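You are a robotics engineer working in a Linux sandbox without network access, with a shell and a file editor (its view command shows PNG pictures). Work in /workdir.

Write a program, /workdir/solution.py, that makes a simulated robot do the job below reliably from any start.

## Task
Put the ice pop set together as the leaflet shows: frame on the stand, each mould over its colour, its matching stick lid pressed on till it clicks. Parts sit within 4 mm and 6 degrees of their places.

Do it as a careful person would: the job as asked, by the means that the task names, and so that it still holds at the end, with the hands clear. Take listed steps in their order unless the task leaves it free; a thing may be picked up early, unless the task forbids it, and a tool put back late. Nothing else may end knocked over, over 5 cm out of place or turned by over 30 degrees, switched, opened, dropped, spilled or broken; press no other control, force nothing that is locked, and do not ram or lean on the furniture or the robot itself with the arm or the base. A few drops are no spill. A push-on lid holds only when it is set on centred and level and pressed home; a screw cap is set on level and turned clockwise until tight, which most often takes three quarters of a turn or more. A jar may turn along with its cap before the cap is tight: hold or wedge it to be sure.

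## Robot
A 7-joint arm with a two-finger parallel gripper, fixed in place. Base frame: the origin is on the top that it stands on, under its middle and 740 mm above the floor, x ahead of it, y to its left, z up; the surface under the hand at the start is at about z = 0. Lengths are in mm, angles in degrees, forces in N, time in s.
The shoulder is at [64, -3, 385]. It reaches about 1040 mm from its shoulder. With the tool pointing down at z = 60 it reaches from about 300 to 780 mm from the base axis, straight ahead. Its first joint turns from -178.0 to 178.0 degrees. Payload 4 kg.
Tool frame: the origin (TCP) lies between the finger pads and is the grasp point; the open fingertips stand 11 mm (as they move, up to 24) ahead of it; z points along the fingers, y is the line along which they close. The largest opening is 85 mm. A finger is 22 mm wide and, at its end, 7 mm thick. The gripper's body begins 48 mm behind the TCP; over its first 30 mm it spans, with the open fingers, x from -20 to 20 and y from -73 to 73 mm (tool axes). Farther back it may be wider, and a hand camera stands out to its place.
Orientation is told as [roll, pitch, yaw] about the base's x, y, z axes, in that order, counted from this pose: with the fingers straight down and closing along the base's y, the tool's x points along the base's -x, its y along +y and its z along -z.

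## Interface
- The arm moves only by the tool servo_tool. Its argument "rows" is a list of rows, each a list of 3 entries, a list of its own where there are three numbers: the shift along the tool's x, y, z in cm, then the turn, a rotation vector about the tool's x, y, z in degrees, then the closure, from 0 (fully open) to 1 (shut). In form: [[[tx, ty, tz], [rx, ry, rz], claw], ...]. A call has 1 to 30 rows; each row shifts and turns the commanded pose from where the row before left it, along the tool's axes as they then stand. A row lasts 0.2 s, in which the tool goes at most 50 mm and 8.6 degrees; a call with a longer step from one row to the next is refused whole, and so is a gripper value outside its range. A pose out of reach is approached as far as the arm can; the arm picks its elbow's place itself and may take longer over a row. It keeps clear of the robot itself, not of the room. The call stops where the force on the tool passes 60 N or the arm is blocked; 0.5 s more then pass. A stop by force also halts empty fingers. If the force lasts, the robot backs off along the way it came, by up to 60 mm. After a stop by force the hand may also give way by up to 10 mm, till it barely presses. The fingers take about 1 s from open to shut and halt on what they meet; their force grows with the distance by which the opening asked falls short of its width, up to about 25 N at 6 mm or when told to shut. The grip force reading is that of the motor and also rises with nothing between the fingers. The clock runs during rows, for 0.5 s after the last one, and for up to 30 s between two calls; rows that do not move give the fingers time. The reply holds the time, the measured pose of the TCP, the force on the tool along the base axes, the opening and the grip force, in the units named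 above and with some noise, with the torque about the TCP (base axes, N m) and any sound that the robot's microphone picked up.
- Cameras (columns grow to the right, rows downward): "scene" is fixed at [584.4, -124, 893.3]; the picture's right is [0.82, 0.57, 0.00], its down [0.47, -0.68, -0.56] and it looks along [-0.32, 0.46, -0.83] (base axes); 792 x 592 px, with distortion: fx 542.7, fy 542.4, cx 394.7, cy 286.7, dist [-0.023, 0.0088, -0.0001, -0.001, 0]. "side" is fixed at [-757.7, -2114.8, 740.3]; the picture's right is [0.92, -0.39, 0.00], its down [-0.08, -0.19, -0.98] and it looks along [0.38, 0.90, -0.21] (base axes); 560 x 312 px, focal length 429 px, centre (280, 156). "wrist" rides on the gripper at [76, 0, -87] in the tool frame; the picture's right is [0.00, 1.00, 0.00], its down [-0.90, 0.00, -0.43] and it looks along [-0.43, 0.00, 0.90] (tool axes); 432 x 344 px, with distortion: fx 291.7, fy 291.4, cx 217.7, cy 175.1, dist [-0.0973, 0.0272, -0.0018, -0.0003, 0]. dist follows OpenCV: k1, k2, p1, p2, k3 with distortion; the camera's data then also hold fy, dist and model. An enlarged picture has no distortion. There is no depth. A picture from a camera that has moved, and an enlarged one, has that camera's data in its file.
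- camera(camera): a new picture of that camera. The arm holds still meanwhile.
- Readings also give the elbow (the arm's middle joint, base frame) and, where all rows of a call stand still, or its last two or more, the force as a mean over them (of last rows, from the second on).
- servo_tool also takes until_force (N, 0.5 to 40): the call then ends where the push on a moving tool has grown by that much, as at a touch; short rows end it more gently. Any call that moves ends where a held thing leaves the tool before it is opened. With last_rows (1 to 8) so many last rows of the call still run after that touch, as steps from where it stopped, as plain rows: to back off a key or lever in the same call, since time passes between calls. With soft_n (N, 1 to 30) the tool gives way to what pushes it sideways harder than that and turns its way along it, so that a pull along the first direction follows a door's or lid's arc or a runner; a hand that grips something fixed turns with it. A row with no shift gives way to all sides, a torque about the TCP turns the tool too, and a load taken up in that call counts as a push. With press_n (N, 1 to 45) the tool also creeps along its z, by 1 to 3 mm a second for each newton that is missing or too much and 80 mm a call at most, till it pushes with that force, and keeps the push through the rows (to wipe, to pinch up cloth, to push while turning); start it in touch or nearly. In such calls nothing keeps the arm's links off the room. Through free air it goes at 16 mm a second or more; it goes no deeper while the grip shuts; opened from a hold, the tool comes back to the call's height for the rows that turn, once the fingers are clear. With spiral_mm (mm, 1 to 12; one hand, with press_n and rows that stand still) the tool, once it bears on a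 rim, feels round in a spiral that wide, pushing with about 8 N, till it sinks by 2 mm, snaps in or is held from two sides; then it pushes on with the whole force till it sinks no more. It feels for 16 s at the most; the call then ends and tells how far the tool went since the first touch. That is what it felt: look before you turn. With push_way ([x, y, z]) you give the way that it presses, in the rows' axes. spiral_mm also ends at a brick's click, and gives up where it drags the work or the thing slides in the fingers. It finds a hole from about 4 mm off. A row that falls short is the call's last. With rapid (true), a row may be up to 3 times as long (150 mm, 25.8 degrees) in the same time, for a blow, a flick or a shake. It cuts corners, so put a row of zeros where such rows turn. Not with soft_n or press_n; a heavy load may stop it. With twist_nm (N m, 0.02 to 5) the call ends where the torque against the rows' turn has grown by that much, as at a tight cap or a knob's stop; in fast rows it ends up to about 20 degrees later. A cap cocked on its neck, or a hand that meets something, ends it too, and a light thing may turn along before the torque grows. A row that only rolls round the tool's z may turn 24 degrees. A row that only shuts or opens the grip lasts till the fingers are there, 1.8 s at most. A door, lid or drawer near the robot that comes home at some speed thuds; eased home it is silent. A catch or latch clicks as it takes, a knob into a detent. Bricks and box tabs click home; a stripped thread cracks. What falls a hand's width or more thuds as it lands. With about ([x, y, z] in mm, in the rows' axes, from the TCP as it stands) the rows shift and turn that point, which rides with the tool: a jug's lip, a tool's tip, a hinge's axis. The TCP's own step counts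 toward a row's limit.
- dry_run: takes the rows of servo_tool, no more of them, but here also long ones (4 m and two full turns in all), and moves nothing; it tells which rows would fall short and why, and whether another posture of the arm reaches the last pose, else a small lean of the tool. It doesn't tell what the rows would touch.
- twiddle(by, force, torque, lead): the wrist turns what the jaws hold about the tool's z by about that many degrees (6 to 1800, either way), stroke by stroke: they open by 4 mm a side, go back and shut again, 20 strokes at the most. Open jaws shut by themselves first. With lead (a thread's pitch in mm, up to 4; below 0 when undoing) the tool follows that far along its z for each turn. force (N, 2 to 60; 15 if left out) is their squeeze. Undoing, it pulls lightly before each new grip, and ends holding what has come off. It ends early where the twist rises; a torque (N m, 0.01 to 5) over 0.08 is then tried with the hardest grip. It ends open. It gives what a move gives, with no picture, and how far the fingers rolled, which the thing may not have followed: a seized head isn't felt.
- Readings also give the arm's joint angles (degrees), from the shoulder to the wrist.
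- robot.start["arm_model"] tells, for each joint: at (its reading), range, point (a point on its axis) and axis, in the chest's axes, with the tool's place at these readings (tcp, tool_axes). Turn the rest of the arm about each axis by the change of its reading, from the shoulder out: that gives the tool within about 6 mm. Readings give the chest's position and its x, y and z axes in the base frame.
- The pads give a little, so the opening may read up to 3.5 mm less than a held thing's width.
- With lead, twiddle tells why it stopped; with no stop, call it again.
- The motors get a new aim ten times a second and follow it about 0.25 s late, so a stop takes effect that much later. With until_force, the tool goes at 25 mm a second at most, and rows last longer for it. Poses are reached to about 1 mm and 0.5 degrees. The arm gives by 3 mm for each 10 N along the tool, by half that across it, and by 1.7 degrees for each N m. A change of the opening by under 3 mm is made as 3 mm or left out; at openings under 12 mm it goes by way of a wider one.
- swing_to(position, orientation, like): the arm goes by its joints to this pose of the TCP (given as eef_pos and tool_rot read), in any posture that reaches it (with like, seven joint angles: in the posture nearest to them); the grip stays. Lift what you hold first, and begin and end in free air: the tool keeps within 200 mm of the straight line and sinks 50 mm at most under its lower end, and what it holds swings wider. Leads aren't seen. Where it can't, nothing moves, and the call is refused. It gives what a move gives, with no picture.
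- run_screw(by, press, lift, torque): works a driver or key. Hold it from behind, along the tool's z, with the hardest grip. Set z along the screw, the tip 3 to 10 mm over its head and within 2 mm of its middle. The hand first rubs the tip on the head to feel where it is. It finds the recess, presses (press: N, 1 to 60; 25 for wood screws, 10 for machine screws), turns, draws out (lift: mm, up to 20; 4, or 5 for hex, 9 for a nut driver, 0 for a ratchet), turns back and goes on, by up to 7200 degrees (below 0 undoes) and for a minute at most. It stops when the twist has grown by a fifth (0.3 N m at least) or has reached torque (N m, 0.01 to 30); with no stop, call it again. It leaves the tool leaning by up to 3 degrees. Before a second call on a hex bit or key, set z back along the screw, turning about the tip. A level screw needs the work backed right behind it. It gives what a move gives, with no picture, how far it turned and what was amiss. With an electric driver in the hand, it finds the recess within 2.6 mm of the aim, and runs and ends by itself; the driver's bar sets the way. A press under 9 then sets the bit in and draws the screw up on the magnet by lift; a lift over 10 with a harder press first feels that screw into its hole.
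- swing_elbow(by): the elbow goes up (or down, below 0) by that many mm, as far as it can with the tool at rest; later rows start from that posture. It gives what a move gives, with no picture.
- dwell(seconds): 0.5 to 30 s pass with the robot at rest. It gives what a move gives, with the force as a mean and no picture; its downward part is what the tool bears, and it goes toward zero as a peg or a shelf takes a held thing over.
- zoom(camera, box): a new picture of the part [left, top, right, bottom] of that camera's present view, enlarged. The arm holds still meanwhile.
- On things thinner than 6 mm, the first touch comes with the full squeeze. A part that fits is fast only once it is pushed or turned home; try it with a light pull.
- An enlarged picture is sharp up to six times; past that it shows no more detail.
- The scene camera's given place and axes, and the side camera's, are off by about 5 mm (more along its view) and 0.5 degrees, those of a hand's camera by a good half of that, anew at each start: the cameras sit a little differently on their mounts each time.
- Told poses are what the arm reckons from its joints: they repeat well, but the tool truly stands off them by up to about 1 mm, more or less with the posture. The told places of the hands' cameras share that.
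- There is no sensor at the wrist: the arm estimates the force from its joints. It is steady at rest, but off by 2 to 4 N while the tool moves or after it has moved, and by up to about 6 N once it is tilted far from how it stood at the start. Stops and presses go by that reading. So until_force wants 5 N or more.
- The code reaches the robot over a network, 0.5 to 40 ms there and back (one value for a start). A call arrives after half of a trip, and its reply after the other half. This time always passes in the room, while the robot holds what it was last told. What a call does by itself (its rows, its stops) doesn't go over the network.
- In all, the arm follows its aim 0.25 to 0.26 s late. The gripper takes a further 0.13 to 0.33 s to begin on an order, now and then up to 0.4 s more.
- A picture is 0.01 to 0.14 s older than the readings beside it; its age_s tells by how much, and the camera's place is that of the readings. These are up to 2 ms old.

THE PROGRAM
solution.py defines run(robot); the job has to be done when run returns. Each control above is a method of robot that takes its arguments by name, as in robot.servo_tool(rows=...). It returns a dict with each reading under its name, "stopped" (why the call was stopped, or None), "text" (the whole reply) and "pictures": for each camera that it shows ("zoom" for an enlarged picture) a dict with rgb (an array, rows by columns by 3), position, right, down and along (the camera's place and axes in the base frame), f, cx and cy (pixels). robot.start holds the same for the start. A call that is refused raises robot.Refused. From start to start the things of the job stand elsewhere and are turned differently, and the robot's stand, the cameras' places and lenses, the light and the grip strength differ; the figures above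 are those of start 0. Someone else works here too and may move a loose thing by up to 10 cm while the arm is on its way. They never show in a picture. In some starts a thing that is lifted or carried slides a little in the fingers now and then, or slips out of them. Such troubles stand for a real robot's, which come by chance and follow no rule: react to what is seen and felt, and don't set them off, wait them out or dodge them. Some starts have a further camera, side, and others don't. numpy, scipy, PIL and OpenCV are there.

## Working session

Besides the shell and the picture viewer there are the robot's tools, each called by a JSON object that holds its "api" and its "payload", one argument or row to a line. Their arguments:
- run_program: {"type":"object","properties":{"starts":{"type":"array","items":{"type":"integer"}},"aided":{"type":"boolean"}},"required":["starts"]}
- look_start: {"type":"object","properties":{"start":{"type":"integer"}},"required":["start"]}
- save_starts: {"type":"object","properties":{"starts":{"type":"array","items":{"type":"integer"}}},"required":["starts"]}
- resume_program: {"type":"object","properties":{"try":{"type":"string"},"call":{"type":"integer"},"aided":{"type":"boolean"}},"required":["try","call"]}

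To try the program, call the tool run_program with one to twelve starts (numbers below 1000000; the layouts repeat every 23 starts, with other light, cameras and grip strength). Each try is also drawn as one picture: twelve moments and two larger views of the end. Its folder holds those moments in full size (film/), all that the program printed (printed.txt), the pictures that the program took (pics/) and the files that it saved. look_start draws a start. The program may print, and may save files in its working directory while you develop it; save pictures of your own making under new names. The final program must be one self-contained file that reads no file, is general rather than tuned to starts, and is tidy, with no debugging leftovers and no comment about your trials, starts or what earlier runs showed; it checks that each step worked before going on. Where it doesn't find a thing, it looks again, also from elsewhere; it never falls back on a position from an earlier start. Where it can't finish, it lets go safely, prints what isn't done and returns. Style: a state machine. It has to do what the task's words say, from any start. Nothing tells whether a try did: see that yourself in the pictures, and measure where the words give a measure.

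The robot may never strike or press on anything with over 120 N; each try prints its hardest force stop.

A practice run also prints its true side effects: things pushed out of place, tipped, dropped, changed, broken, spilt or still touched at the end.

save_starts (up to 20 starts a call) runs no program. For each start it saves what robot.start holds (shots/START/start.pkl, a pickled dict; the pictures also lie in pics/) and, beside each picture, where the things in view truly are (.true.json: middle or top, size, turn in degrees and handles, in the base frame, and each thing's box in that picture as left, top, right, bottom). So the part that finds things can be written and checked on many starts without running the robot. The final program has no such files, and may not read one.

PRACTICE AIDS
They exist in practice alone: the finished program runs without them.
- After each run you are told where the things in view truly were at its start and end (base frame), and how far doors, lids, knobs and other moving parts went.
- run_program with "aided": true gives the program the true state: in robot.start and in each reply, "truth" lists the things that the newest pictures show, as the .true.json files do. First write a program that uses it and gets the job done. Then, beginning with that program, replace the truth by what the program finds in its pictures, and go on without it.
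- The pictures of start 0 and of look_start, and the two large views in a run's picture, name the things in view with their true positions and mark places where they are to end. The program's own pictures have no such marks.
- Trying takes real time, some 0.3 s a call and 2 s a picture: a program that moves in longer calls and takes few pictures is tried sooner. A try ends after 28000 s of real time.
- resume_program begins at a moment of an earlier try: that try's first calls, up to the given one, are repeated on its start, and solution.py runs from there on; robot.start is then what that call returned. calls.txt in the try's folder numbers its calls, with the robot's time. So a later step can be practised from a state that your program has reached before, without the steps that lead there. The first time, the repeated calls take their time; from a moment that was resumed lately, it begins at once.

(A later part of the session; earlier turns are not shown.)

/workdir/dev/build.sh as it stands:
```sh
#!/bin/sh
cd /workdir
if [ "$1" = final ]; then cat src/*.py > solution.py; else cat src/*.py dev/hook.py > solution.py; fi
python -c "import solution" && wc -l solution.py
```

```bash
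cd /workdir; cat src/60_job.py
```

```text
# --------------------------------------------------------------------------- the state machine

MOST_SETBACKS = 12      # for one part
SNAP_LIMIT = 52.0       # the hardest press on a lid
IN_JAWS = (2, 0.3, 4, 0.3, 2, 0.3)      # spreads for a held part, in the tool's axes
SLID_IN_JAWS = (6, 0.3, 6, 0.3, 8, 0.3)


class Job:
    """Each state is a method that returns the next one; a Setback leads to recover."""

    def __init__(self, robot):
        self.robot, self.arm, self.world = robot, Arm(robot), World()
        self.cameras = {"wrist": Camera(), "scene": Camera()}
        self.eye = inverse(self.arm.T) @ told_place(robot.start["pictures"]["wrist"])
        self.first_views = [self.view_of(robot.start, name) for name in self.cameras]
        self.part = self.move = self.origin = None
        self.held = self.held_bias = None       # the held part's pose in the tool's axes
        self.tries = self.inspections = self.setbacks = 0

    def run(self):
        state = self.unwind
        while state is not None:
            try:
                state = state()
            except (Setback, self.robot.Refused) as setback:
                print(f"{state.__name__}: {setback}")
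                self.setbacks += 1
                state = self.recover if self.setbacks < 80 else None
        left = [part.name for part in self.world.parts if not part.done or part.T is None]
        print("Not done: " + ", ".join(left) if left else "The ice pop set is put together.")

    # ---- looking and travelling

    def view_of(self, reply, camera):
        """The hand camera's place is reckoned from the tool's, so that what it sees agrees with the fingers."""
        picture = reply["pictures"][camera]
        told = self.arm.T @ self.eye if camera == "wrist" else told_place(picture)
        return View(picture, self.cameras[camera], told, self.arm.screens())

    def look(self, camera="wrist"):
        view = self.view_of(self.robot.camera(camera=camera), camera)
        if self.held is not None:
            self.part.T = self.arm.T @ self.held
        if camera == "wrist" and self.world.board is not None:
            self.world.notice_changes(view, None if self.held is None else self.part)
        return view

    def airspace(self):
        """What the empty hand keeps clear of: all that is known, and wherever a part could have been put."""
        return self.world.obstacles() + [Box((-2000, -2000, 0), (2000, 2000, HIGHEST_PART))]

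    def way_to(self, target):
        """The legs of a free way that the arm can follow, or None."""
        if self.held is None:
            opening = round(max(self.arm.width, WIDEST * (1 - self.arm.claw)))
            legs = route(self.arm.aim, target, hand_skin(opening), self.airspace())
        else:
            skin = loaded_skin(self.part.shape, inverse(self.held), self.move.grip.width)
            legs = route(self.arm.aim, target, skin, self.world.obstacles(self.part))
        return legs if legs is not None and self.arm.reaches(legs) else None

    def go_to_any(self, targets):
        """Go to the first of some poses to which there is a way; tells whether there was one."""
        for target in itertools.islice(targets, 6):
            legs = self.way_to(target)
            if legs is not None:
                for leg in legs:
                    self.arm.move(leg)
                return True
        return False

    def travel(self, target):
        if not self.go_to_any([target]):
            raise Setback("there is no free way")

    def untwist(self):
        """Should the elbow have sunk, go up to the middle of the arm's range and bring it back on top."""
        arm = self.arm
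        if arm.is_twisted():
            azimuth = np.clip(posture(arm.aim)[0], -60, 60)
            high = self.go_to_any(pose_of(azimuth, radius, height, 0, 0, 0) for height in (450, 380) for radius in (400, 500))
            if high and arm.is_twisted():
                arm.raise_elbow()

    def aimed(self, point, distance, lean, spin):
        """A tool pose from which the hand camera sees a point well above the fingers."""
        T = pose_of(heading(point - SHOULDER), 0, 0, *lean, spin)
        T[:3, 3] = point - T[:3, :3] @ apply(self.eye, distance * unit(np.array([0, -0.14, 1])))
        return T

    def is_free(self, T):
        return strain(T) < math.inf and clearance(apply(T, hand_skin(85)), self.airspace()) > 15

    def look_around(self, point, distance, count, part=None):
        """Views of a point from different sides."""
        leans = [(0, 0)] + [tilt * towards(a)[:2] for tilt in (20, 40, 58) for a in range(0, 360, 45)]
        poses = [self.aimed(point, distance, lean, spin) for lean in leans for spin in range(-100, 101, 40)]
        around = point + Box((-15, -15, 0), (15, 15, 30)).corners()
        screens = [box for box in self.world.obstacles(part) if 8 < box.distance(point) < 300]
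        options = []
        for T in poses:
            eye = (T @ self.eye)[:3, 3]
            slant = angle_between(eye - point, UP)
            if slant < 60 and strain(T) < math.inf:
                options.append((strain(T) + 0.4 * max(slant, 15) + 60 * hidden_by(screens, eye, around).mean(), T, eye))
        views = []

        def cost(option):
            alike = sum(max(0, 36 - angle_between(option[2] - point, view.eye - point)) for view in views)
            return option[0] + 3 * alike + 0.08 * gap(option[1], self.arm.aim)[1]

        self.arm.claw = 0.0
        for _ in range(count):
            self.untwist()
            if self.go_to_any(T for _, T, _ in sorted(options, key=cost) if self.is_free(T)):
                views.append(self.look())
        return views

    def sweep(self, part):
        """Wide views: of where the part last was, from the scene camera, then of all the table."""
        if part.last is not None:
            yield from self.look_around(part.middle() * (1, 1, 0) + (0, 0, 50), 380, 1, part)
        yield self.look("scene")
        for x, y in ((0, 0), (0, 300), (0, -300), (200, 450), (-220, 400), (0, 550), (-250, 100), (220, -350)):
            yield from self.look_around(apply(self.world.board, (x, y, 30)), 480, 1, part)
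        yield self.look("scene")

    def hints(self, part, view):
        """Places at which a view suggests a part."""
        if part is self.world.frame:
            fits = [self.world.fit(part, T, [view], LOOSE, 12)
                    for z in (28, 60) for T in frame_guesses(view, z, self.world.board[:3, 3])[:3]]
            best = max(fits, key=lambda fit: fit.points)
            return [best.T[:3, 3]] if best.support > 0.35 else []
        spots = [(view.on_level(pixel, 45), area) for pixel, area in self.world.stain(part, view).blobs]
        return [point for point, area in spots if point is not None and 250 < area / view.scale(point) ** 2 < 7000
                and (np.abs(apply(inverse(self.world.board), point)[:2]) < (420, 650)).all()][:2]

    def search(self, part):
        tried = []
        for view in self.sweep(part):
            for hint in self.hints(part, view):
                if sum(np.linalg.norm(hint - other) < 50 for other in tried) < 2:
                    tried.append(hint)
                    views = self.look_around(hint, 330 if part is self.world.frame else 250, 3, part)
                    if len(views) > 1 and any(self.world.recognise(part, views, anyhow) for anyhow in (False, True)):
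                        return True
        return False

    # ---- getting to know the table

    def unwind(self):
        """Rise, and roll the wrist back towards the middle of its range."""
        arm, spin = self.arm, posture(self.arm.aim)[5]
        if abs(spin) > 120 and spin * arm.joints[6] < 0:
            spin -= math.copysign(360, spin)
        risen = lifted(arm.aim, max(0.0, 340 - arm.aim[2, 3]))
        unwound = pose(rotation_of((0, 0, np.clip(spin, -90, 90) - spin)) @ risen[:3, :3], risen[:3, 3])
        arm.move(glide(arm.aim, risen, 40) + glide(risen, unwound, 40))
        return self.find_stand

    def find_stand(self):
        world, views, self.first_views = self.world, self.first_views, []
        for azimuth in (35, 0, 70, -35, -70, None):
            for view in views:
                T, slots = find_stand(view, STAND_TOP)
                if T is not None:
                    world.stand, world.stand_pose = Stand(slots), T
                    world.lay_out()
                    return self.calibrate
            if azimuth is not None:
                self.arm.move(swing(self.arm.aim, pose_of(azimuth, 370, 380, 0, 0, 0)))
                views = [self.look(name) for name in self.cameras]
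        return None

    def calibrate(self):
        """Views of the stand with the hand turned and leant tell where the hand camera truly sits."""
        world, views, first = self.world, [], self.world.stand_pose
        for lean, spin in (((0, 0), 80), ((28, 8), 20), ((0, 8), -70), ((-28, 8), -10)):
            poses = (self.aimed(world.stand_pose[:3, 3], distance, lean, spin) for distance in (260, 300, 350))
            if self.go_to_any(filter(self.is_free, poses)):
                views.append(self.look())
        sightings = [(T, slots) for T, slots in (find_stand(view, STAND_TOP) for view in views) if T is not None]
        if sightings:
            world.stand_pose, world.stand = sightings[0][0], Stand(sightings[0][1])
        T, support = calibrate(self.cameras["wrist"], world.stand, world.stand_pose, views)
        if len(views) < 3 or support < 0.6:
            self.cameras["wrist"].mount = np.eye(4)
            raise Setback("the stand's patches were not made out")
        world.stand_pose = T
        if gap(T, first)[0] < 30:       # else the stand has been moved and no longer tells where the board is
            world.lay_out()
        return self.survey

    def survey(self):
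        world, views = self.world, []
        for x, y, distance, count in ((40, -230, 380, 2), (105, 0, 330, 2), (-40, 290, 400, 2), (130, 330, 420, 2)):
            views += self.look_around(apply(world.board, (x, y, 45)), distance, count)
        leaflet = find_leaflet(views, world.board @ shift(x=208))
        world.leaflet = leaflet.T if leaflet.support > 0.4 else None
        for part in (world.frame, *world.lids.values(), *world.moulds.values()):
            world.recognise(part, views[2:4] if part is world.frame else views)
        return self.choose

    # ---- one part after the other

    def choose(self):
        """Find what is lost, then take up the first part that is not in its place."""
        world = self.world
        if world.stand_in_doubt:
            return self.review
        for part in world.parts:
            if part.T is None and part.setbacks < MOST_SETBACKS:
                self.part = part
                part.setbacks += 0.25 if self.search(part) else MOST_SETBACKS / 2
                part.done = part.done and world.in_place(part)
                return self.choose
        for part in world.parts:
            base = world.base(part)
            if not part.done and part.setbacks < MOST_SETBACKS and (base is None or base.done):
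                self.part = part
                return self.plan
        return self.inspect

    def review(self):
        """See whether the stand has been moved."""
        world = self.world
        views = self.look_around(apply(world.stand_pose, (0, 0, 40)), 400, 2)
        if views and not world.follow_stand(views, widely=True) and world.frame.done:
            world.frame.lose()
        world.stand_in_doubt = False
        return self.choose

    def plan(self):
        part = self.part
        if self.world.in_place(part):
            part.done = True
            return self.choose
        self.untwist()
        self.move = Planner(self.world, part).next_move()
        if self.move is None:
            part.setbacks += 2
            raise Setback(f"no way to move the {part.name} was found")
        if not self.within_reach(self.move):
            part.failed_picks.append(self.move.pick)
            part.setbacks += 0.25
            return self.choose
        return self.approach

    def within_reach(self, move):
        """Whether the arm can go through with a move, from the posture that it has."""
        coming = route(self.arm.aim, backed(move.pick, HOVER), hand_skin(move.opening), self.airspace())
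        place = move.target @ move.grip.T
        return coming is not None and self.arm.reaches([*coming, [move.pick], *move.legs, [place], [lifted(place, 90)]])

    def approach(self):
        """Come over the part and make sure that it is still there."""
        part, move = self.part, self.move
        self.arm.claw = 1 - move.opening / WIDEST
        self.travel(backed(move.pick, HOVER))
        view = self.look()
        if any(other.T is None and other.setbacks < MOST_SETBACKS for other in self.world.parts):
            return self.choose
        fit = self.world.fit(part, part.T, [view], EXACT)
        if fit.support < 0.5:
            fit = self.world.fit(part, part.T, [view], ROUGH)
            if fit.support < 0.8:
                raise Setback(f"the {part.name} is not where it was")
        distance, angle = gap(fit.T, part.T)
        move.pick, part.T = fit.T @ inverse(part.T) @ move.pick, fit.T
        if distance > 4 or angle > 5:
            part.setbacks += 0.25
            return self.choose
        return self.take

    def take(self):
        arm, part, move = self.arm, self.part, self.move
        arm.open(move.opening)
        arm.move(glide(arm.aim, backed(move.pick, HOVER - 10), 10))
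        if not arm.feel_down(move.pick, 3):
            raise Setback(f"the fingers met something on the way to the {part.name}")
        error = inverse(arm.T) @ move.pick
        arm.close()
        askew = gap(move.pick, part.T @ move.grip.T)[1] > 6         # then the jaws may hold it across its corners
        if not max(move.grip.width - 4.5, 1.2) < arm.width < move.grip.width + (9 if askew else 2.5):
            raise Setback(f"the jaws did not close on the {part.name}")
        self.origin, self.tries = part.T, 0
        if part.home is None:
            part.home = part.T
        self.held = shift(error[0, 3], 0, error[2, 3]) @ turn(y=vector_of(error[:3, :3])[1]) @ inverse(move.grip.T)
        fit = self.fit_in_hand(self.look(), self.held, IN_JAWS)
        bias = inverse(fit.T) @ arm.T @ self.held
        plausible = fit.support > 0.75 and np.less(gap(fit.T, arm.T @ self.held), (4, 2)).all()
        self.held_bias = bias if plausible else np.eye(4)
        return self.carry

    def fit_in_hand(self, view, held, spread):
        return self.world.fit(self.part, self.arm.T @ held, [view], spread, 6, self.arm.T[:3, :3])

    def sight_held(self, view):
        """Bring up to date the held part's pose, for it may have slid or turned between the pads."""
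        fit = self.fit_in_hand(view, self.held, IN_JAWS)
        if fit.support < 0.7 or not self.move.grip.firm:
            pinch = shift(z=fingertip(self.arm.width) - 8)
            guesses = [shift(x=x, z=z) @ pinch @ turn(y=angle) @ inverse(pinch) @ self.held
                       for x in (-14, 0, 14) for z in (-8, 0, 8, 16) for angle in range(-75, 76, 15)]
            slid = max((self.fit_in_hand(view, guess, SLID_IN_JAWS) for guess in guesses), key=merit)
            if slid.support > 0.88 and slid.points > 1.6 * fit.points:
                fit = slid
        if fit.support > 0.5:
            self.held = inverse(self.arm.T) @ fit.T @ self.held_bias
        self.part.T = self.arm.T @ self.held

    def seat(self):
        """The tool's pose with the held part at its target."""
        return self.move.target @ inverse(self.held)

    def carry(self):
        """Bring the part over its target, and look at both. If the stand is not there, put the part back."""
        world, part, move, rise = self.world, self.part, self.move, self.part.shape.entry + 12
        self.travel(lifted(self.seat(), rise))
        view = self.look()
        before = self.seat()
        self.sight_held(view)
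        if move.final:
            if not world.follow_stand([view]):
                world.stand_in_doubt = True
                self.move = dataclasses.replace(move, target=self.origin, final=False)
                return self.carry
            move.target = nearest_twin(world.goal(part), move.target)
        width = move.grip.width
        if gap(before, self.seat())[1] > 6 and Planner(world, part).effort(self.seat(), width, width, rise) == math.inf:
            raise Setback(f"the {part.name} has turned in the jaws")
        self.arm.move(glide(self.arm.aim, lifted(self.seat(), rise - 4), 10))
        return self.lower

    def lower(self):
        arm, part, seat, final = self.arm, self.part, self.seat(), self.move.final
        slack = {FRAME: 4.5, MOULD: 14, LID: 5.5}[part.shape] if final else 25
        bottom, arm.heard = lifted(seat, -OVERSHOOT), ""
        down = arm.feel_down(bottom, slack + OVERSHOOT)
        if not down and self.holds():
            arm.feel_around(9, 4)
            down = arm.T[2, 3] < seat[2, 3] + 1
            down = down or arm.feel_down(lifted(arm.aim, bottom[2, 3] - arm.aim[2, 3]), slack + OVERSHOOT)
        if not self.holds():
            raise Setback(f"the {part.name} slipped out")
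        if not down and "snap" not in arm.heard:
            raise Setback(f"the {part.name} did not go down to its place")
        return self.press if final and part.shape is LID else self.release

    def holds(self):
        return self.held is not None and self.arm.width > max(self.move.grip.width - 6, 1.2)

    def press(self):
        """Press the lid in small steps until it clicks, keeping the yielding arm on its line."""
        arm = self.arm
        line, start, free = arm.T[:3, 3].copy(), arm.aim, min(arm.force[2], 3.0)
        while "snap" not in arm.heard and arm.force[2] - free < SNAP_LIMIT and arm.aim[2, 3] > line[2] - 36:
            if arm.send([shift(*0.7 * (line - arm.T[:3, 3])[:2], -2.5) @ arm.aim]):
                break
        eased = lifted(start, arm.T[2, 3] + 0.5 - start[2, 3])
        arm.send(glide(arm.aim, eased, 8))
        return self.release

    def release(self):
        arm, part, move = self.arm, self.part, self.move
        part.T, part.clicked, self.held = move.target, "snap" in arm.heard, None
        part.setbacks += 0.5
        arm.open(max(move.grip.width, arm.width - 2) + RELEASE_GAP)
        arm.move(glide(arm.aim, backed(arm.aim, HOVER + 5), 25))
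        return self.check

    def check(self):
        """See where the part has come to rest."""
        part = self.part
        view = self.look()
        fit = None if part.T is None else self.world.fit(part, part.T, [view], EXACT)
        if fit is None or fit.support < 0.5:
            raise Setback(f"the {part.name} is not as it was set down")
        part.T = fit.T
        return self.choose

    def recover(self):
        """After a setback: go on with what is still held; else let go, rise and look anew."""
        arm, part = self.arm, self.part
        if part is not None:
            part.setbacks += 1
        if self.holds():
            self.tries += 1
            if self.tries < 5:
                arm.move(glide(arm.aim, lifted(arm.aim, 12), 10))
                return self.carry if self.tries == 1 else self.replan
            arm.feel_down(lifted(arm.aim, -arm.aim[2, 3]), 0)
        if self.held is not None:
            part.T, self.held = arm.T @ self.held, None
        elif self.move is not None and gap(arm.T, self.move.pick)[0] < HOVER - 5:
            part.failed_picks.append(self.move.pick)
        if arm.claw == 1:
            arm.open(arm.width + RELEASE_GAP)
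        if arm.aim[2, 3] < 170:
            arm.send(glide(arm.aim, backed(arm.aim, min(70, 180 - arm.aim[2, 3])), 25))
        if part is None:
            return self.unwind if self.setbacks < 4 else None
        part.lose()
        self.world.stand_in_doubt = True
        return self.choose

    def replan(self):
        """The held part will not go to its target: leave it where it can be taken anew."""
        move, planner = self.move, Planner(self.world, self.part)
        picks = [(0, Grip(inverse(self.held), move.grip.width, 0, False), self.arm.aim, move.opening)]
        self.move = ((self.tries == 2 and planner.onwards(picks)) or planner.laid_down(picks)
                     or dataclasses.replace(move, target=self.origin, final=False))
        return self.carry

    def inspect(self):
        """A last look at the whole set."""
        world = self.world
        self.inspections += 1
        views = self.look_around(apply(world.stand_pose, (0, 0, 70)), 320, 3)
        if views:
            world.follow_stand(views, widely=True)
        doubtful = False
        for part in world.parts:
            if part.done and part.T is not None and not world.covered(part):
                fit = world.fit(part, part.T, views, ROUGH, 4)
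                if fit.support > 0.45:
                    part.T = fit.T
                if fit.support <= 0.45 or not world.in_place(part, 4, 6):
                    part.lose()
            doubtful |= part.done and part.T is None
        return self.choose if doubtful and self.inspections < 3 else self.withdraw

    def withdraw(self):
        self.travel(pose_of(heading(self.world.stand_pose[:3, 3] - SHOULDER), 420, 330, 0, 0, 0))


def run(robot):
    Job(robot).run()
```

```bash
cd /workdir; cat src/40_world.py
```

```text
# ------------------------------------------------------------------------------ what is where

BOARD_TOP = 14.0
STAND_TOP = 22.0
HOLDER_TOP = 72.0       # of the block in which the lids stand
HIGHEST_PART = 118.0    # of a loose part that is not yet on the stand
TABLE_AND_ROBOT = [Box((-2000, -2000, -50), (2000, 2000, 0)), Box((-130, -190, 0), (135, 190, 105)),
                   Box((-10, -70, 0), (130, 70, 450))]
EXACT = (4, 4, 0.3, 0.2, 0.2, 4)        # spreads for a fit: a part that can only slide and turn
ROUGH = (3, 3, 3, 2, 2, 3)              # a part that may be a little off in every way
LOOSE = (8, 8, 8, 10, 10, 10)           # a part that may lie in any way


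class Part:
    """A loose part. T is its pose, or None while it has to be looked for.

    last is where it last was, and home where it was first taken from.
    """

    def __init__(self, shape, colour=None):
        self.shape, self.colour = shape, colour
        self.name = f"{colour} {shape.name}" if colour else shape.name
        self.T = self.last = self.home = None
        self.done = self.clicked = False
        self.setbacks, self.failed_picks = 0, []

    def lose(self):
        if self.T is not None:
            self.T, self.last = None, self.T

    def boxes(self):
        return [] if self.T is None else [box.moved(self.T) for box in self.shape.boxes]

    def latest(self):
        return self.last if self.T is None else self.T

    def middle(self):
        return apply(self.latest(), self.shape.centre)


class World:
    """The table with the board, its fittings, the stand and the parts.

    The board's pose has its origin on the table, x towards the leaflet and y towards the moulds.
    """

    def __init__(self):
        self.stand = self.stand_pose = self.board = self.leaflet = None
        self.fittings, self.stand_in_doubt = [], False
        self.frame = Part(FRAME)
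        self.moulds = {colour: Part(MOULD, colour) for colour in STEP_ORDER}
        self.lids = {colour: Part(LID, colour) for colour in STEP_ORDER}
        self.parts = [self.frame, *self.moulds.values(), *self.lids.values()]

    def lay_out(self):
        """The board and what is fixed to it, from the stand, whose orange patch is on the leaflet's side."""
        across = self.stand_pose[:3, 1] * np.sign(self.stand.slots["orange"][1])
        self.board = shift(*self.stand_pose[:2, 3]) @ turn(z=heading(across)) @ shift(x=75)
        blocks = [((-180, -410, 0), (180, 410, BOARD_TOP)), ((-92, -362, 0), (132, -193, HOLDER_TOP))]
        blocks += [((45, y - 5, 0), (165, y + 5, 22)) for y in (-34, 34)]
        blocks += [((x - 17, y - 27, 0), (x + 17, y + 27, 32)) for x in (-55, 20, 95) for y in (235, 320)]
        self.fittings = [Box(low, high, self.board) for low, high in blocks]

    def obstacles(self, *without):
        boxes = TABLE_AND_ROBOT + self.fittings
        if self.stand is not None:
            boxes += [box.moved(self.stand_pose) for box in (Stand.plate, *Stand.posts, *Stand.pins)]
        if self.leaflet is not None:
            boxes += [box.moved(self.leaflet) for box in LEAFLET.boxes]
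        elif self.board is not None:
            boxes += [box.moved(self.board @ shift(x=195, y=y)) for box in LEAFLET.boxes for y in (-100, 100)]
        return boxes + [box for part in self.parts if part not in without for box in part.boxes()]

    def patch(self, colour):
        x, y = self.stand.slots[colour]
        return Box((x - 26, y - 16, -1), (x + 26, y + 16, 0), self.stand_pose)

    def kin(self, part):
        """Blocks for the other things of a part's colour."""
        if part.colour is None:
            return []
        others = [other for other in self.parts if other.colour == part.colour and other is not part]
        return [self.patch(part.colour)] + [box for other in others for box in other.boxes()]

    def stain(self, part, view):
        known = [box.corners() for box in self.kin(part)]
        if self.leaflet is not None:
            known.append(apply(self.leaflet, LEAFLET.corners))
        return Stain(view, part.colour, known)

    def base(self, part):
        """The part that receives a part."""
        return {FRAME: None, MOULD: self.frame, LID: self.moulds.get(part.colour)}[part.shape]

    def goal(self, part):
        """A part's place, on the part that receives it."""
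        if part is self.frame:
            return self.stand_pose @ shift(z=FRAME_SEAT)
        if part.shape is LID:
            return self.moulds[part.colour].T @ shift(z=MOULD_HEIGHT)
        T = nearest_twin(levelled(self.frame.T), self.stand_pose) @ shift(*self.stand.slots[part.colour])
        T[2, 3] = self.stand_pose[2, 3]
        return T

    def in_place(self, part, distance=3.0, angle=4.0):
        """Whether a part sits in its place; a lid does if it has clicked and is still on its mould."""
        base = self.base(part)
        if part.T is None or (base is not None and base.T is None):
            return False
        if part.shape is LID:
            if not part.clicked:
                return False
            distance, angle = 8.0, 10.0
        centre = shift(*part.shape.centre)
        off, turned = gap(nearest_twin(self.goal(part), part.T) @ centre, part.T @ centre)
        return off < distance and turned < angle

    def fit(self, part, guess, views, spread, reach=6.0, axes=None):
        centre = apply(guess, part.shape.centre)
        facing = [view for view in views if view.inside(view.project(centre), -10)] or views[:1]
        screens = [box for box in self.obstacles(part) if box.distance(centre) < 220]
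        return Fit(part.shape, guess, facing, part.colour, spread, reach, axes, screens, self.kin(part))

    def levels(self, part, T, feet):
        """The heights at which a part's feet may rest."""
        if part.shape is LID and T[2, 2] > 0.9:
            return {HOLDER_TOP + PLUG_DEPTH - STICK_LENGTH}
        tops = [(box, round(box.corners()[:, 2].max())) for box in self.obstacles(part)]
        return {top for box, top in tops if box.distance(feet * (1, 1, 0) + (0, 0, top)).min() < 1}

    def settle(self, part, fit, views):
        """The fit made exact where the part rests in a steady attitude, as it must unless something props it."""
        shape, centre = part.shape, apply(fit.T, part.shape.centre)
        ups = [fit.T[:3, :3] @ (rest @ twin)[2, :3] for rest in shape.rests for twin in (np.eye(4), turn(z=180))]
        up = max(ups, key=lambda up: up[2])
        tilt = angle_between(up, UP)
        T = shift(*centre) @ turn(*unit(np.cross(up, UP)) * tilt) @ shift(*-centre) @ fit.T
        points = apply(T, np.vstack(shape.pieces) if part.colour else shape.skin)
        lowest = points[:, 2].min()
        levels = [z for z in self.levels(part, T, points[points[:, 2] < lowest + 1]) if abs(z - lowest) < 7]
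        if tilt > 14 or not levels:
            return fit
        props = [box for box in self.obstacles(part) if box.corners()[:, 2].max() > min(levels) + 3]
        propped = tilt > 4 and clearance(apply(fit.T, shape.skin), props) < 3
        settled = max((self.fit(part, lifted(T, z - lowest), views, EXACT, 5) for z in levels), key=merit)
        return settled if settled.points > (0.92 if propped else 0.6) * fit.points else fit

    def recognise(self, part, views, anyhow=False):
        """Find a part in views from different sides; anyhow allows for any attitude."""
        if part is self.frame:
            guesses = [T for z in ((28, 66, 46) if anyhow else (28,)) for T in frame_guesses(views[0], z, self.board[:3, 3])]
            fits = [self.fit(part, T, views, LOOSE, 12) for T in guesses]
            fits = [self.fit(part, fit.T, views, LOOSE) for fit in sorted(fits, key=lambda fit: -fit.points)[:3]]
        else:
            attitudes = [turn(z=yaw) @ rest for rest in part.shape.rests
                         for yaw in range(0, 180 if abs(rest[2, 2]) > 0.9 else 360, 15)]
            if anyhow:
                attitudes += [pose(R) for R in Rotation.random(700, rng=0).as_matrix()]
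            stains = [self.stain(part, view) for view in views]
            guesses = [T for centre in meeting_points(stains) for T in silhouette_guesses(part.shape, stains, centre, attitudes)]
            fits = [self.fit(part, T, views, LOOSE, 8) for T in guesses + ([] if part.last is None else [part.last])]
            if fits and part.shape is MOULD:
                T = max(fits, key=merit).T
                fits = [self.fit(part, guess, views, LOOSE, 4) for guess in (T, T @ shift(z=MOULD_HEIGHT) @ turn(x=180))]
        best = max(fits, key=merit, default=None)
        if best is not None and best.support > 0.62 and best.seen > 0.4:
            part.T = self.settle(part, best, views).T
        return part.T is not None

    def follow_stand(self, views, widely=False):
        """Bring up to date where the stand is, with all that it bears; tells whether it was made out.

        It shows by its patches or, once the frame is on it, by the frame's edges.
        """
        framed = self.frame.done and self.frame.T is not None
        known = self.frame.T if framed else self.stand_pose
        guesses = [known]
        for view in views if widely else ():
            guesses += frame_guesses(view, known[2, 3], known[:3, 3], 270) if framed else find_stand(view, STAND_TOP)[:1]
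        shape, screens = (FRAME, self.obstacles(self.frame)) if framed else (self.stand, self.frame.boxes())
        fit = max((Fit(shape, nearest_twin(T, known), views, None, EXACT, 8 if widely else 4, None, screens)
                   for T in guesses if T is not None), key=merit)
        if fit.support < 0.55:
            return False
        if framed:
            self.frame.T = fit.T
        if not framed or not self.in_place(self.frame, 3, 2):
            motion = fit.T @ inverse(known)
            self.stand_pose = motion @ self.stand_pose
            for part in self.parts:
                if part.done and part.colour:
                    part.T = motion @ part.latest()
        return True

    def covered(self, part):
        """A mould under its lid hardly shows; the lid's pose vouches for it."""
        return part.shape is MOULD and self.lids[part.colour].done

    def notice_changes(self, view, held=None):
        """Give up the pose of each coloured part that a view should show but does not."""
        for part in self.parts:
            if part.colour and part.T is not None and part is not held and not self.covered(part):
                box = part.shape.boxes[0]
                points = Box(-0.6 * box.half, 0.6 * box.half, part.T @ box.T).skin(8)
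                shown = view.shows(points, self.obstacles(part))
                pale = shown.mean() > 0.5 and view.sample(view.masks[part.colour], view.project(points[shown])).mean() < 0.4
                if pale and self.fit(part, part.T, [view], EXACT).support < 0.6:
                    part.lose()
                    self.stand_in_doubt |= part.done
```

```bash
cd /workdir; dev/build.sh; ls runs | tail -5; cat src/00_head.py src/30_arm.py
```

```text
1900 solution.py
022_start777001
023_start777001
024_start14
025_start4
026_start4
"""Put the ice pop set together: frame on the stand, moulds over their colours, lids clicked on.

Parts are found by fitting their shapes to the cameras' pictures. The hand camera is calibrated on
the stand's colour patches. A planner picks grips that the arm can reach without touching anything;
a part that cannot go to its place in one grip is first set down nearby and taken anew.
Lengths are in mm, angles in degrees, forces in N. Poses are 4 x 4 matrices in the base frame.
"""
import dataclasses
import functools
import itertools
import math

import cv2
import numpy as np
from scipy.spatial.transform import Rotation

# ------------------------------------------------------------------------------------ geometry

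UP = np.array([0.0, 0.0, 1.0])
TOOL_DOWN = np.diag([-1.0, 1.0, -1.0])


def pose(rotation=None, position=(0, 0, 0)):
    T = np.eye(4)
    if rotation is not None:
        T[:3, :3] = rotation
    T[:3, 3] = position
    return T


def shift(x=0.0, y=0.0, z=0.0):
    return pose(None, (x, y, z))


def rotation_of(vector):
    return cv2.Rodrigues(np.radians(np.asarray(vector, float)))[0]


def vector_of(rotation):
    return Rotation.from_matrix(rotation).as_rotvec(degrees=True)


def turn(x=0.0, y=0.0, z=0.0):
    return pose(rotation_of((x, y, z)))


def nudge(step):
    """The small motion given by three shifts and a rotation vector."""
    return pose(rotation_of(step[3:]), step[:3])


def inverse(T):
    return pose(T[:3, :3].T, -T[:3, :3].T @ T[:3, 3])


def apply(T, points):
    return np.asarray(points, float) @ T[:3, :3].T + T[:3, 3]


def unit(v):
    return v / (np.linalg.norm(v, axis=-1, keepdims=True) + 1e-12)


def wrap(angle):
    return (angle + 180.0) % 360.0 - 180.0


def angle_between(a, b):
    return math.degrees(math.acos(max(-1.0, min(1.0, float(unit(a) @ unit(b))))))


def heading(v):
    return math.degrees(math.atan2(v[1], v[0]))


def towards(azimuth):
    return np.array([math.cos(math.radians(azimuth)), math.sin(math.radians(azimuth)), 0.0])


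def gap(A, B):
    """Distance and angle between two poses."""
    cosine = (np.trace(A[:3, :3].T @ B[:3, :3]) - 1) / 2
    return np.linalg.norm(A[:3, 3] - B[:3, 3]), math.degrees(math.acos(max(-1.0, min(1.0, cosine))))


def levelled(T):
    """The pose with its z axis made upright."""
    return pose(rotation_of((0, 0, heading(T[:3, 0]))), T[:3, 3])


def nearest_twin(T, other):
    """All parts look the same after half a turn: the one of the two poses that is nearer to other."""
    return T if T[:3, 0] @ other[:3, 0] >= 0 else T @ turn(z=180)


class Box:
    """A block between two corners, given in the axes of a pose."""

    def __init__(self, low, high, T=None):
        low, high = np.asarray(low, float), np.asarray(high, float)
        self.half = (high - low) / 2
        self.T = (np.eye(4) if T is None else T) @ pose(None, (low + high) / 2)

    def moved(self, T):
        return Box(-self.half, self.half, T @ self.T)

    def local(self, points):
        return (points - self.T[:3, 3]) @ self.T[:3, :3]

    def distance(self, points):
        beyond = np.abs(self.local(points)) - self.half
        return np.linalg.norm(np.maximum(beyond, 0), axis=-1) + np.minimum(beyond.max(axis=-1), 0)

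    def hides(self, eye, points, margin=1.0):
        """Which of the points have this block between them and the eye."""
        start = self.local(eye)
        way = self.local(points) - start
        way[np.abs(way) < 1e-9] = 1e-9
        a, b = (-self.half - margin - start) / way, (self.half + margin - start) / way
        enter, leave = np.minimum(a, b).max(axis=1), np.maximum(a, b).min(axis=1)
        return (enter < leave) & (leave > 0) & (enter < 1 - 2 * margin / np.linalg.norm(way, axis=1))

    def corners(self):
        return apply(self.T, np.array(list(itertools.product((-1, 1), repeat=3))) * self.half)

    def skin(self, spacing):
        """Points that cover the block's surface."""
        axes = [np.linspace(-h, h, max(2, math.ceil(2 * h / spacing) + 1)) for h in self.half]
        grid = np.stack(np.meshgrid(*axes, indexing="ij"), axis=-1).reshape(-1, 3)
        return apply(self.T, grid[(np.abs(grid) >= self.half - 1e-6).any(axis=1)])


def hidden_by(boxes, eye, points):
    hidden = np.zeros(len(points), bool)
    for box in boxes:
        hidden |= box.hides(eye, points)
    return hidden



def clearance(points, boxes, enough=20.0):
    """The least distance between the points and the blocks; more than enough is not told apart."""
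    least, low, high = enough, points.min(axis=0), points.max(axis=0)
    for box in boxes:
        middle, extent = box.T[:3, 3], np.abs(box.T[:3, :3]) @ box.half + least
        if (middle + extent > low).all() and (middle - extent < high).all():
            near = points[points[:, 2] < middle[2] + extent[2]]
            near = near[(np.abs(near - middle) < extent).all(axis=1)]
            if len(near):
                least = min(least, box.distance(near).min())
                if least < 0:
                    break
    return least


# ------------------------------------------------------------------------ the hand and the arm

SHOULDER = np.array([60.0, 0.0, 385.0])
UPPER_ARM, FOREARM, HAND_LENGTH = 421.0, 314.0, 309.5
WIDEST = 85.3
MOST_ROWS = 30          # in one call


class Setback(Exception):
    """A step did not work; the state machine recovers and tries anew."""


def fingertip(width):
    """How far the fingertips stand ahead of the TCP."""
    return math.sqrt(57 ** 2 - (width / 2 - 5) ** 2) - 32.4


def finger_boxes(width):
    """The fingers and the palm at an opening, in the tool's axes."""
    tip, inner = fingertip(width), width / 2
    knee, root = np.array([0, inner + 26, tip - 52]), np.array([0, 63, -88])
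    link = pose(rotation_of((heading((knee - root)[1:]), 0, 0)), root)
    finger = [Box((-11, inner, tip - 38), (11, inner + 7, tip)),
              Box((-7.5, inner + 7, tip - 42), (7.5, inner + 14, tip - 6.5)),
              Box((-19, inner, tip - 60), (19, inner + 32, tip - 40)),
              Box((-14, -6, -6), (14, np.linalg.norm(knee - root), 6), link)]
    return finger + [box.moved(turn(z=180)) for box in finger] + [Box((-20, -36, -85), (20, 36, -48))]


@functools.cache
def hand_skin(width):
    """Points that cover the whole hand with its camera, in the tool's axes."""
    body = [Box((-38, -42, -140), (38, 42, -80)), Box((-40, -40, -250), (40, 40, -140)),
            Box((-54, -15, -122), (-32, 15, -82)), Box((66, -14, -115), (100, 14, -80)),
            Box((35, -48, -175), (80, 48, -125))]
    wrist = 65 * unit(Box((-1, -1, -1), (1, 1, 1)).skin(0.5)) - HAND_LENGTH * UP
    return np.vstack([box.skin(7.5 if box.half.min() < 5 else 13) for box in finger_boxes(width)]
                     + [box.skin(20) for box in body] + [wrist])


def wrist_of(T):
    """The wrist's place from the shoulder."""
    return T[:3, 3] - HAND_LENGTH * T[:3, 2] - SHOULDER


def elbow_of(wrist):
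    """The elbow's highest place from the shoulder."""
    span = np.linalg.norm(wrist)
    along = min(UPPER_ARM, (UPPER_ARM ** 2 - FOREARM ** 2 + span ** 2) / (2 * span))
    return unit(wrist) * along + unit(UP - wrist * wrist[2] / span ** 2) * math.sqrt(UPPER_ARM ** 2 - along ** 2)


def posture(T):
    """A tool pose in the arm's terms: the wrist's azimuth and radius, the TCP's height, the tool's
    lean about two level axes, and its spin, which is zero with the camera on the far side."""
    wrist = wrist_of(T)
    rotation = rotation_of((0, 0, -heading(wrist))) @ T[:3, :3]
    lean = unit(np.cross(-UP, rotation[:, 2])) * angle_between(-UP, rotation[:, 2])
    spin = heading(rotation_of(-lean) @ rotation[:, 0])
    return np.array([heading(wrist), math.hypot(*wrist[:2]), T[2, 3], lean[0], lean[1], spin])


def pose_of(azimuth, radius, height, lean_x, lean_y, spin):
    """The tool pose that belongs to a posture."""
    T = turn(z=azimuth) @ turn(lean_x, lean_y) @ turn(z=spin + 180) @ pose(TOOL_DOWN)
    T[:3, 3] = SHOULDER + radius * towards(azimuth) + HAND_LENGTH * T[:3, 2]
    T[2, 3] = height
    return T


def strain(T):
    """How awkward a tool pose is for the arm; infinite where it is out of reach."""
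    wrist = wrist_of(T)
    span = np.linalg.norm(wrist)
    if not 250 < span < 727 or math.hypot(*wrist[:2]) < 170 or abs(heading(wrist)) > 100:
        return math.inf
    spin = abs(posture(T)[5])
    if angle_between(wrist - elbow_of(wrist), T[:3, 2]) > 108 or spin > 135:
        return math.inf
    return 0.4 * max(0, span - 695) + 0.3 * max(0, 270 - span) + 0.02 * spin + 0.3 * max(0, spin - 100)


def lifted(T, rise):
    return shift(z=rise) @ T


def backed(T, distance):
    """A tool pose drawn back as nearly upwards as it can go without the open jaws moving along their line."""
    return shift(*distance * unit(UP - T[2, 1] * T[:3, 1])) @ T


def glide(A, B, step, turn_step=7.5):
    """Poses on a straight line from A to B."""
    distance, angle = gap(A, B)
    count = max(1, math.ceil(distance / step), math.ceil(angle / turn_step))
    way, spin = B[:3, 3] - A[:3, 3], vector_of(A[:3, :3].T @ B[:3, :3])
    return [pose(A[:3, :3] @ rotation_of(spin * k / count), A[:3, 3] + way * k / count) for k in range(1, count + 1)]


def swing(A, B, step=40.0, turn_step=7.5):
    """Poses from A to B on which the wrist goes round the shoulder and does not wind up."""
    start, end = posture(A), posture(B)
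    count = 4
    while True:
        poses = [pose_of(*(start + (end - start) * k / count)) for k in range(count + 1)]
        longest = np.max([np.divide(gap(a, b), (step, turn_step)) for a, b in itertools.pairwise(poses)])
        if longest <= 1:
            return poses[1:]
        count = math.ceil(count * longest)


class Arm:
    """The robot's motions. aim is the commanded pose and T the measured one."""

    def __init__(self, robot):
        self.robot, self.claw, self.heard = robot, 0.0, ""
        self.read(robot.start)
        self.aim = self.T

    def read(self, reply):
        rotation = Rotation.from_euler("xyz", reply["tool_rot"], degrees=True).as_matrix()
        self.T = pose(rotation @ TOOL_DOWN, reply["eef_pos"])
        self.width, self.joints, self.elbow = reply["grip_width"], reply["joint angles"], reply["elbow"]
        self.force = np.array(reply.get("mean force", reply["force"]), float)
        self.heard += str(reply.get("heard", ""))
        self.reply = reply

    def rows(self, poses):
        steps = [inverse(A) @ B for A, B in itertools.pairwise([self.aim, *poses])]
        return [[(step[:3, 3] / 10).tolist(), vector_of(step[:3, :3]).tolist(), self.claw] for step in steps]

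    def reaches(self, legs):
        """Whether the arm, from the posture that it has, can follow these runs of poses."""
        stride = math.ceil(sum(map(len, legs)) / (MOST_ROWS - len(legs)))
        poses = [T for leg in legs for T in leg[::-stride][::-1]]
        return not poses or "would fall short" not in self.robot.dry_run(rows=self.rows(poses))

    def send(self, poses, **options):
        """Go through the poses; tells whether the motion was stopped on the way."""
        for first in range(0, len(poses), MOST_ROWS):
            batch = poses[first:first + MOST_ROWS]
            self.read(self.robot.servo_tool(rows=self.rows(batch), **options))
            self.aim = self.T if self.reply["stopped"] else batch[-1]
            if self.reply["stopped"]:
                return True
        return False

    def move(self, poses):
        """A motion through free air."""
        trust = 0.7 if gap(self.aim, poses[-1])[0] > 100 else 0.3
        stopped = self.send(poses)
        if not stopped and not self.has_arrived():
            stopped = self.send([self.aim] * 3)
        if stopped or not self.has_arrived():
            self.aim = self.T
            raise Setback((self.reply["stopped"] or "the arm did not get to its pose").split(";")[0])
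        drift = vector_of(self.aim[:3, :3].T @ self.T[:3, :3])
        self.aim = pose(self.aim[:3, :3] @ rotation_of(0.25 * drift),
                        self.aim[:3, 3] + trust * (self.T[:3, 3] - self.aim[:3, 3]))

    def is_twisted(self):
        """Whether the elbow has sunk to one side."""
        return self.elbow[2] < SHOULDER[2] + elbow_of(wrist_of(self.T))[2] - 150

    def raise_elbow(self):
        attitude = Rotation.from_matrix(self.aim[:3, :3] @ TOOL_DOWN).as_euler("xyz", degrees=True)
        like = [heading(self.aim[:3, 3] - SHOULDER), 20, 0, 95, 0, 65, 0]
        self.read(self.robot.swing_to(position=self.aim[:3, 3].tolist(), orientation=attitude.tolist(), like=like))
        self.aim = self.T

    def has_arrived(self):
        return np.less(gap(self.aim, self.T), (4, 2)).all()

    def feel_down(self, target, slack):
        """Go down to a pose until a touch; tells whether the tool came within slack of its height.

        The force reading may deceive, so an early touch counts only if the tool stops there twice.
        """
        touch = math.inf
        while self.send(glide(self.aim, target, 5.0), until_force=7) and self.T[2, 3] - target[2, 3] > slack:
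            if self.T[2, 3] > touch - 1.5 or "left the tool" in self.reply["stopped"]:
                return False
            touch = self.T[2, 3]
        return True

    def feel_around(self, force, radius):
        """Bear down and feel round for a hole."""
        way = (self.aim[:3, :3].T @ -UP).tolist()
        self.send([self.aim] * 2, press_n=force, spiral_mm=radius, push_way=way)
        self.aim = self.T

    def open(self, width):
        self.claw = float(np.clip(1 - width / WIDEST, 0, 1))
        if abs(self.width - width) > 2:
            self.send([self.aim])

    def close(self):
        self.claw = 1.0
        self.send([self.aim])

    def screens(self):
        return [box.moved(self.T) for box in finger_boxes(self.width)]
```

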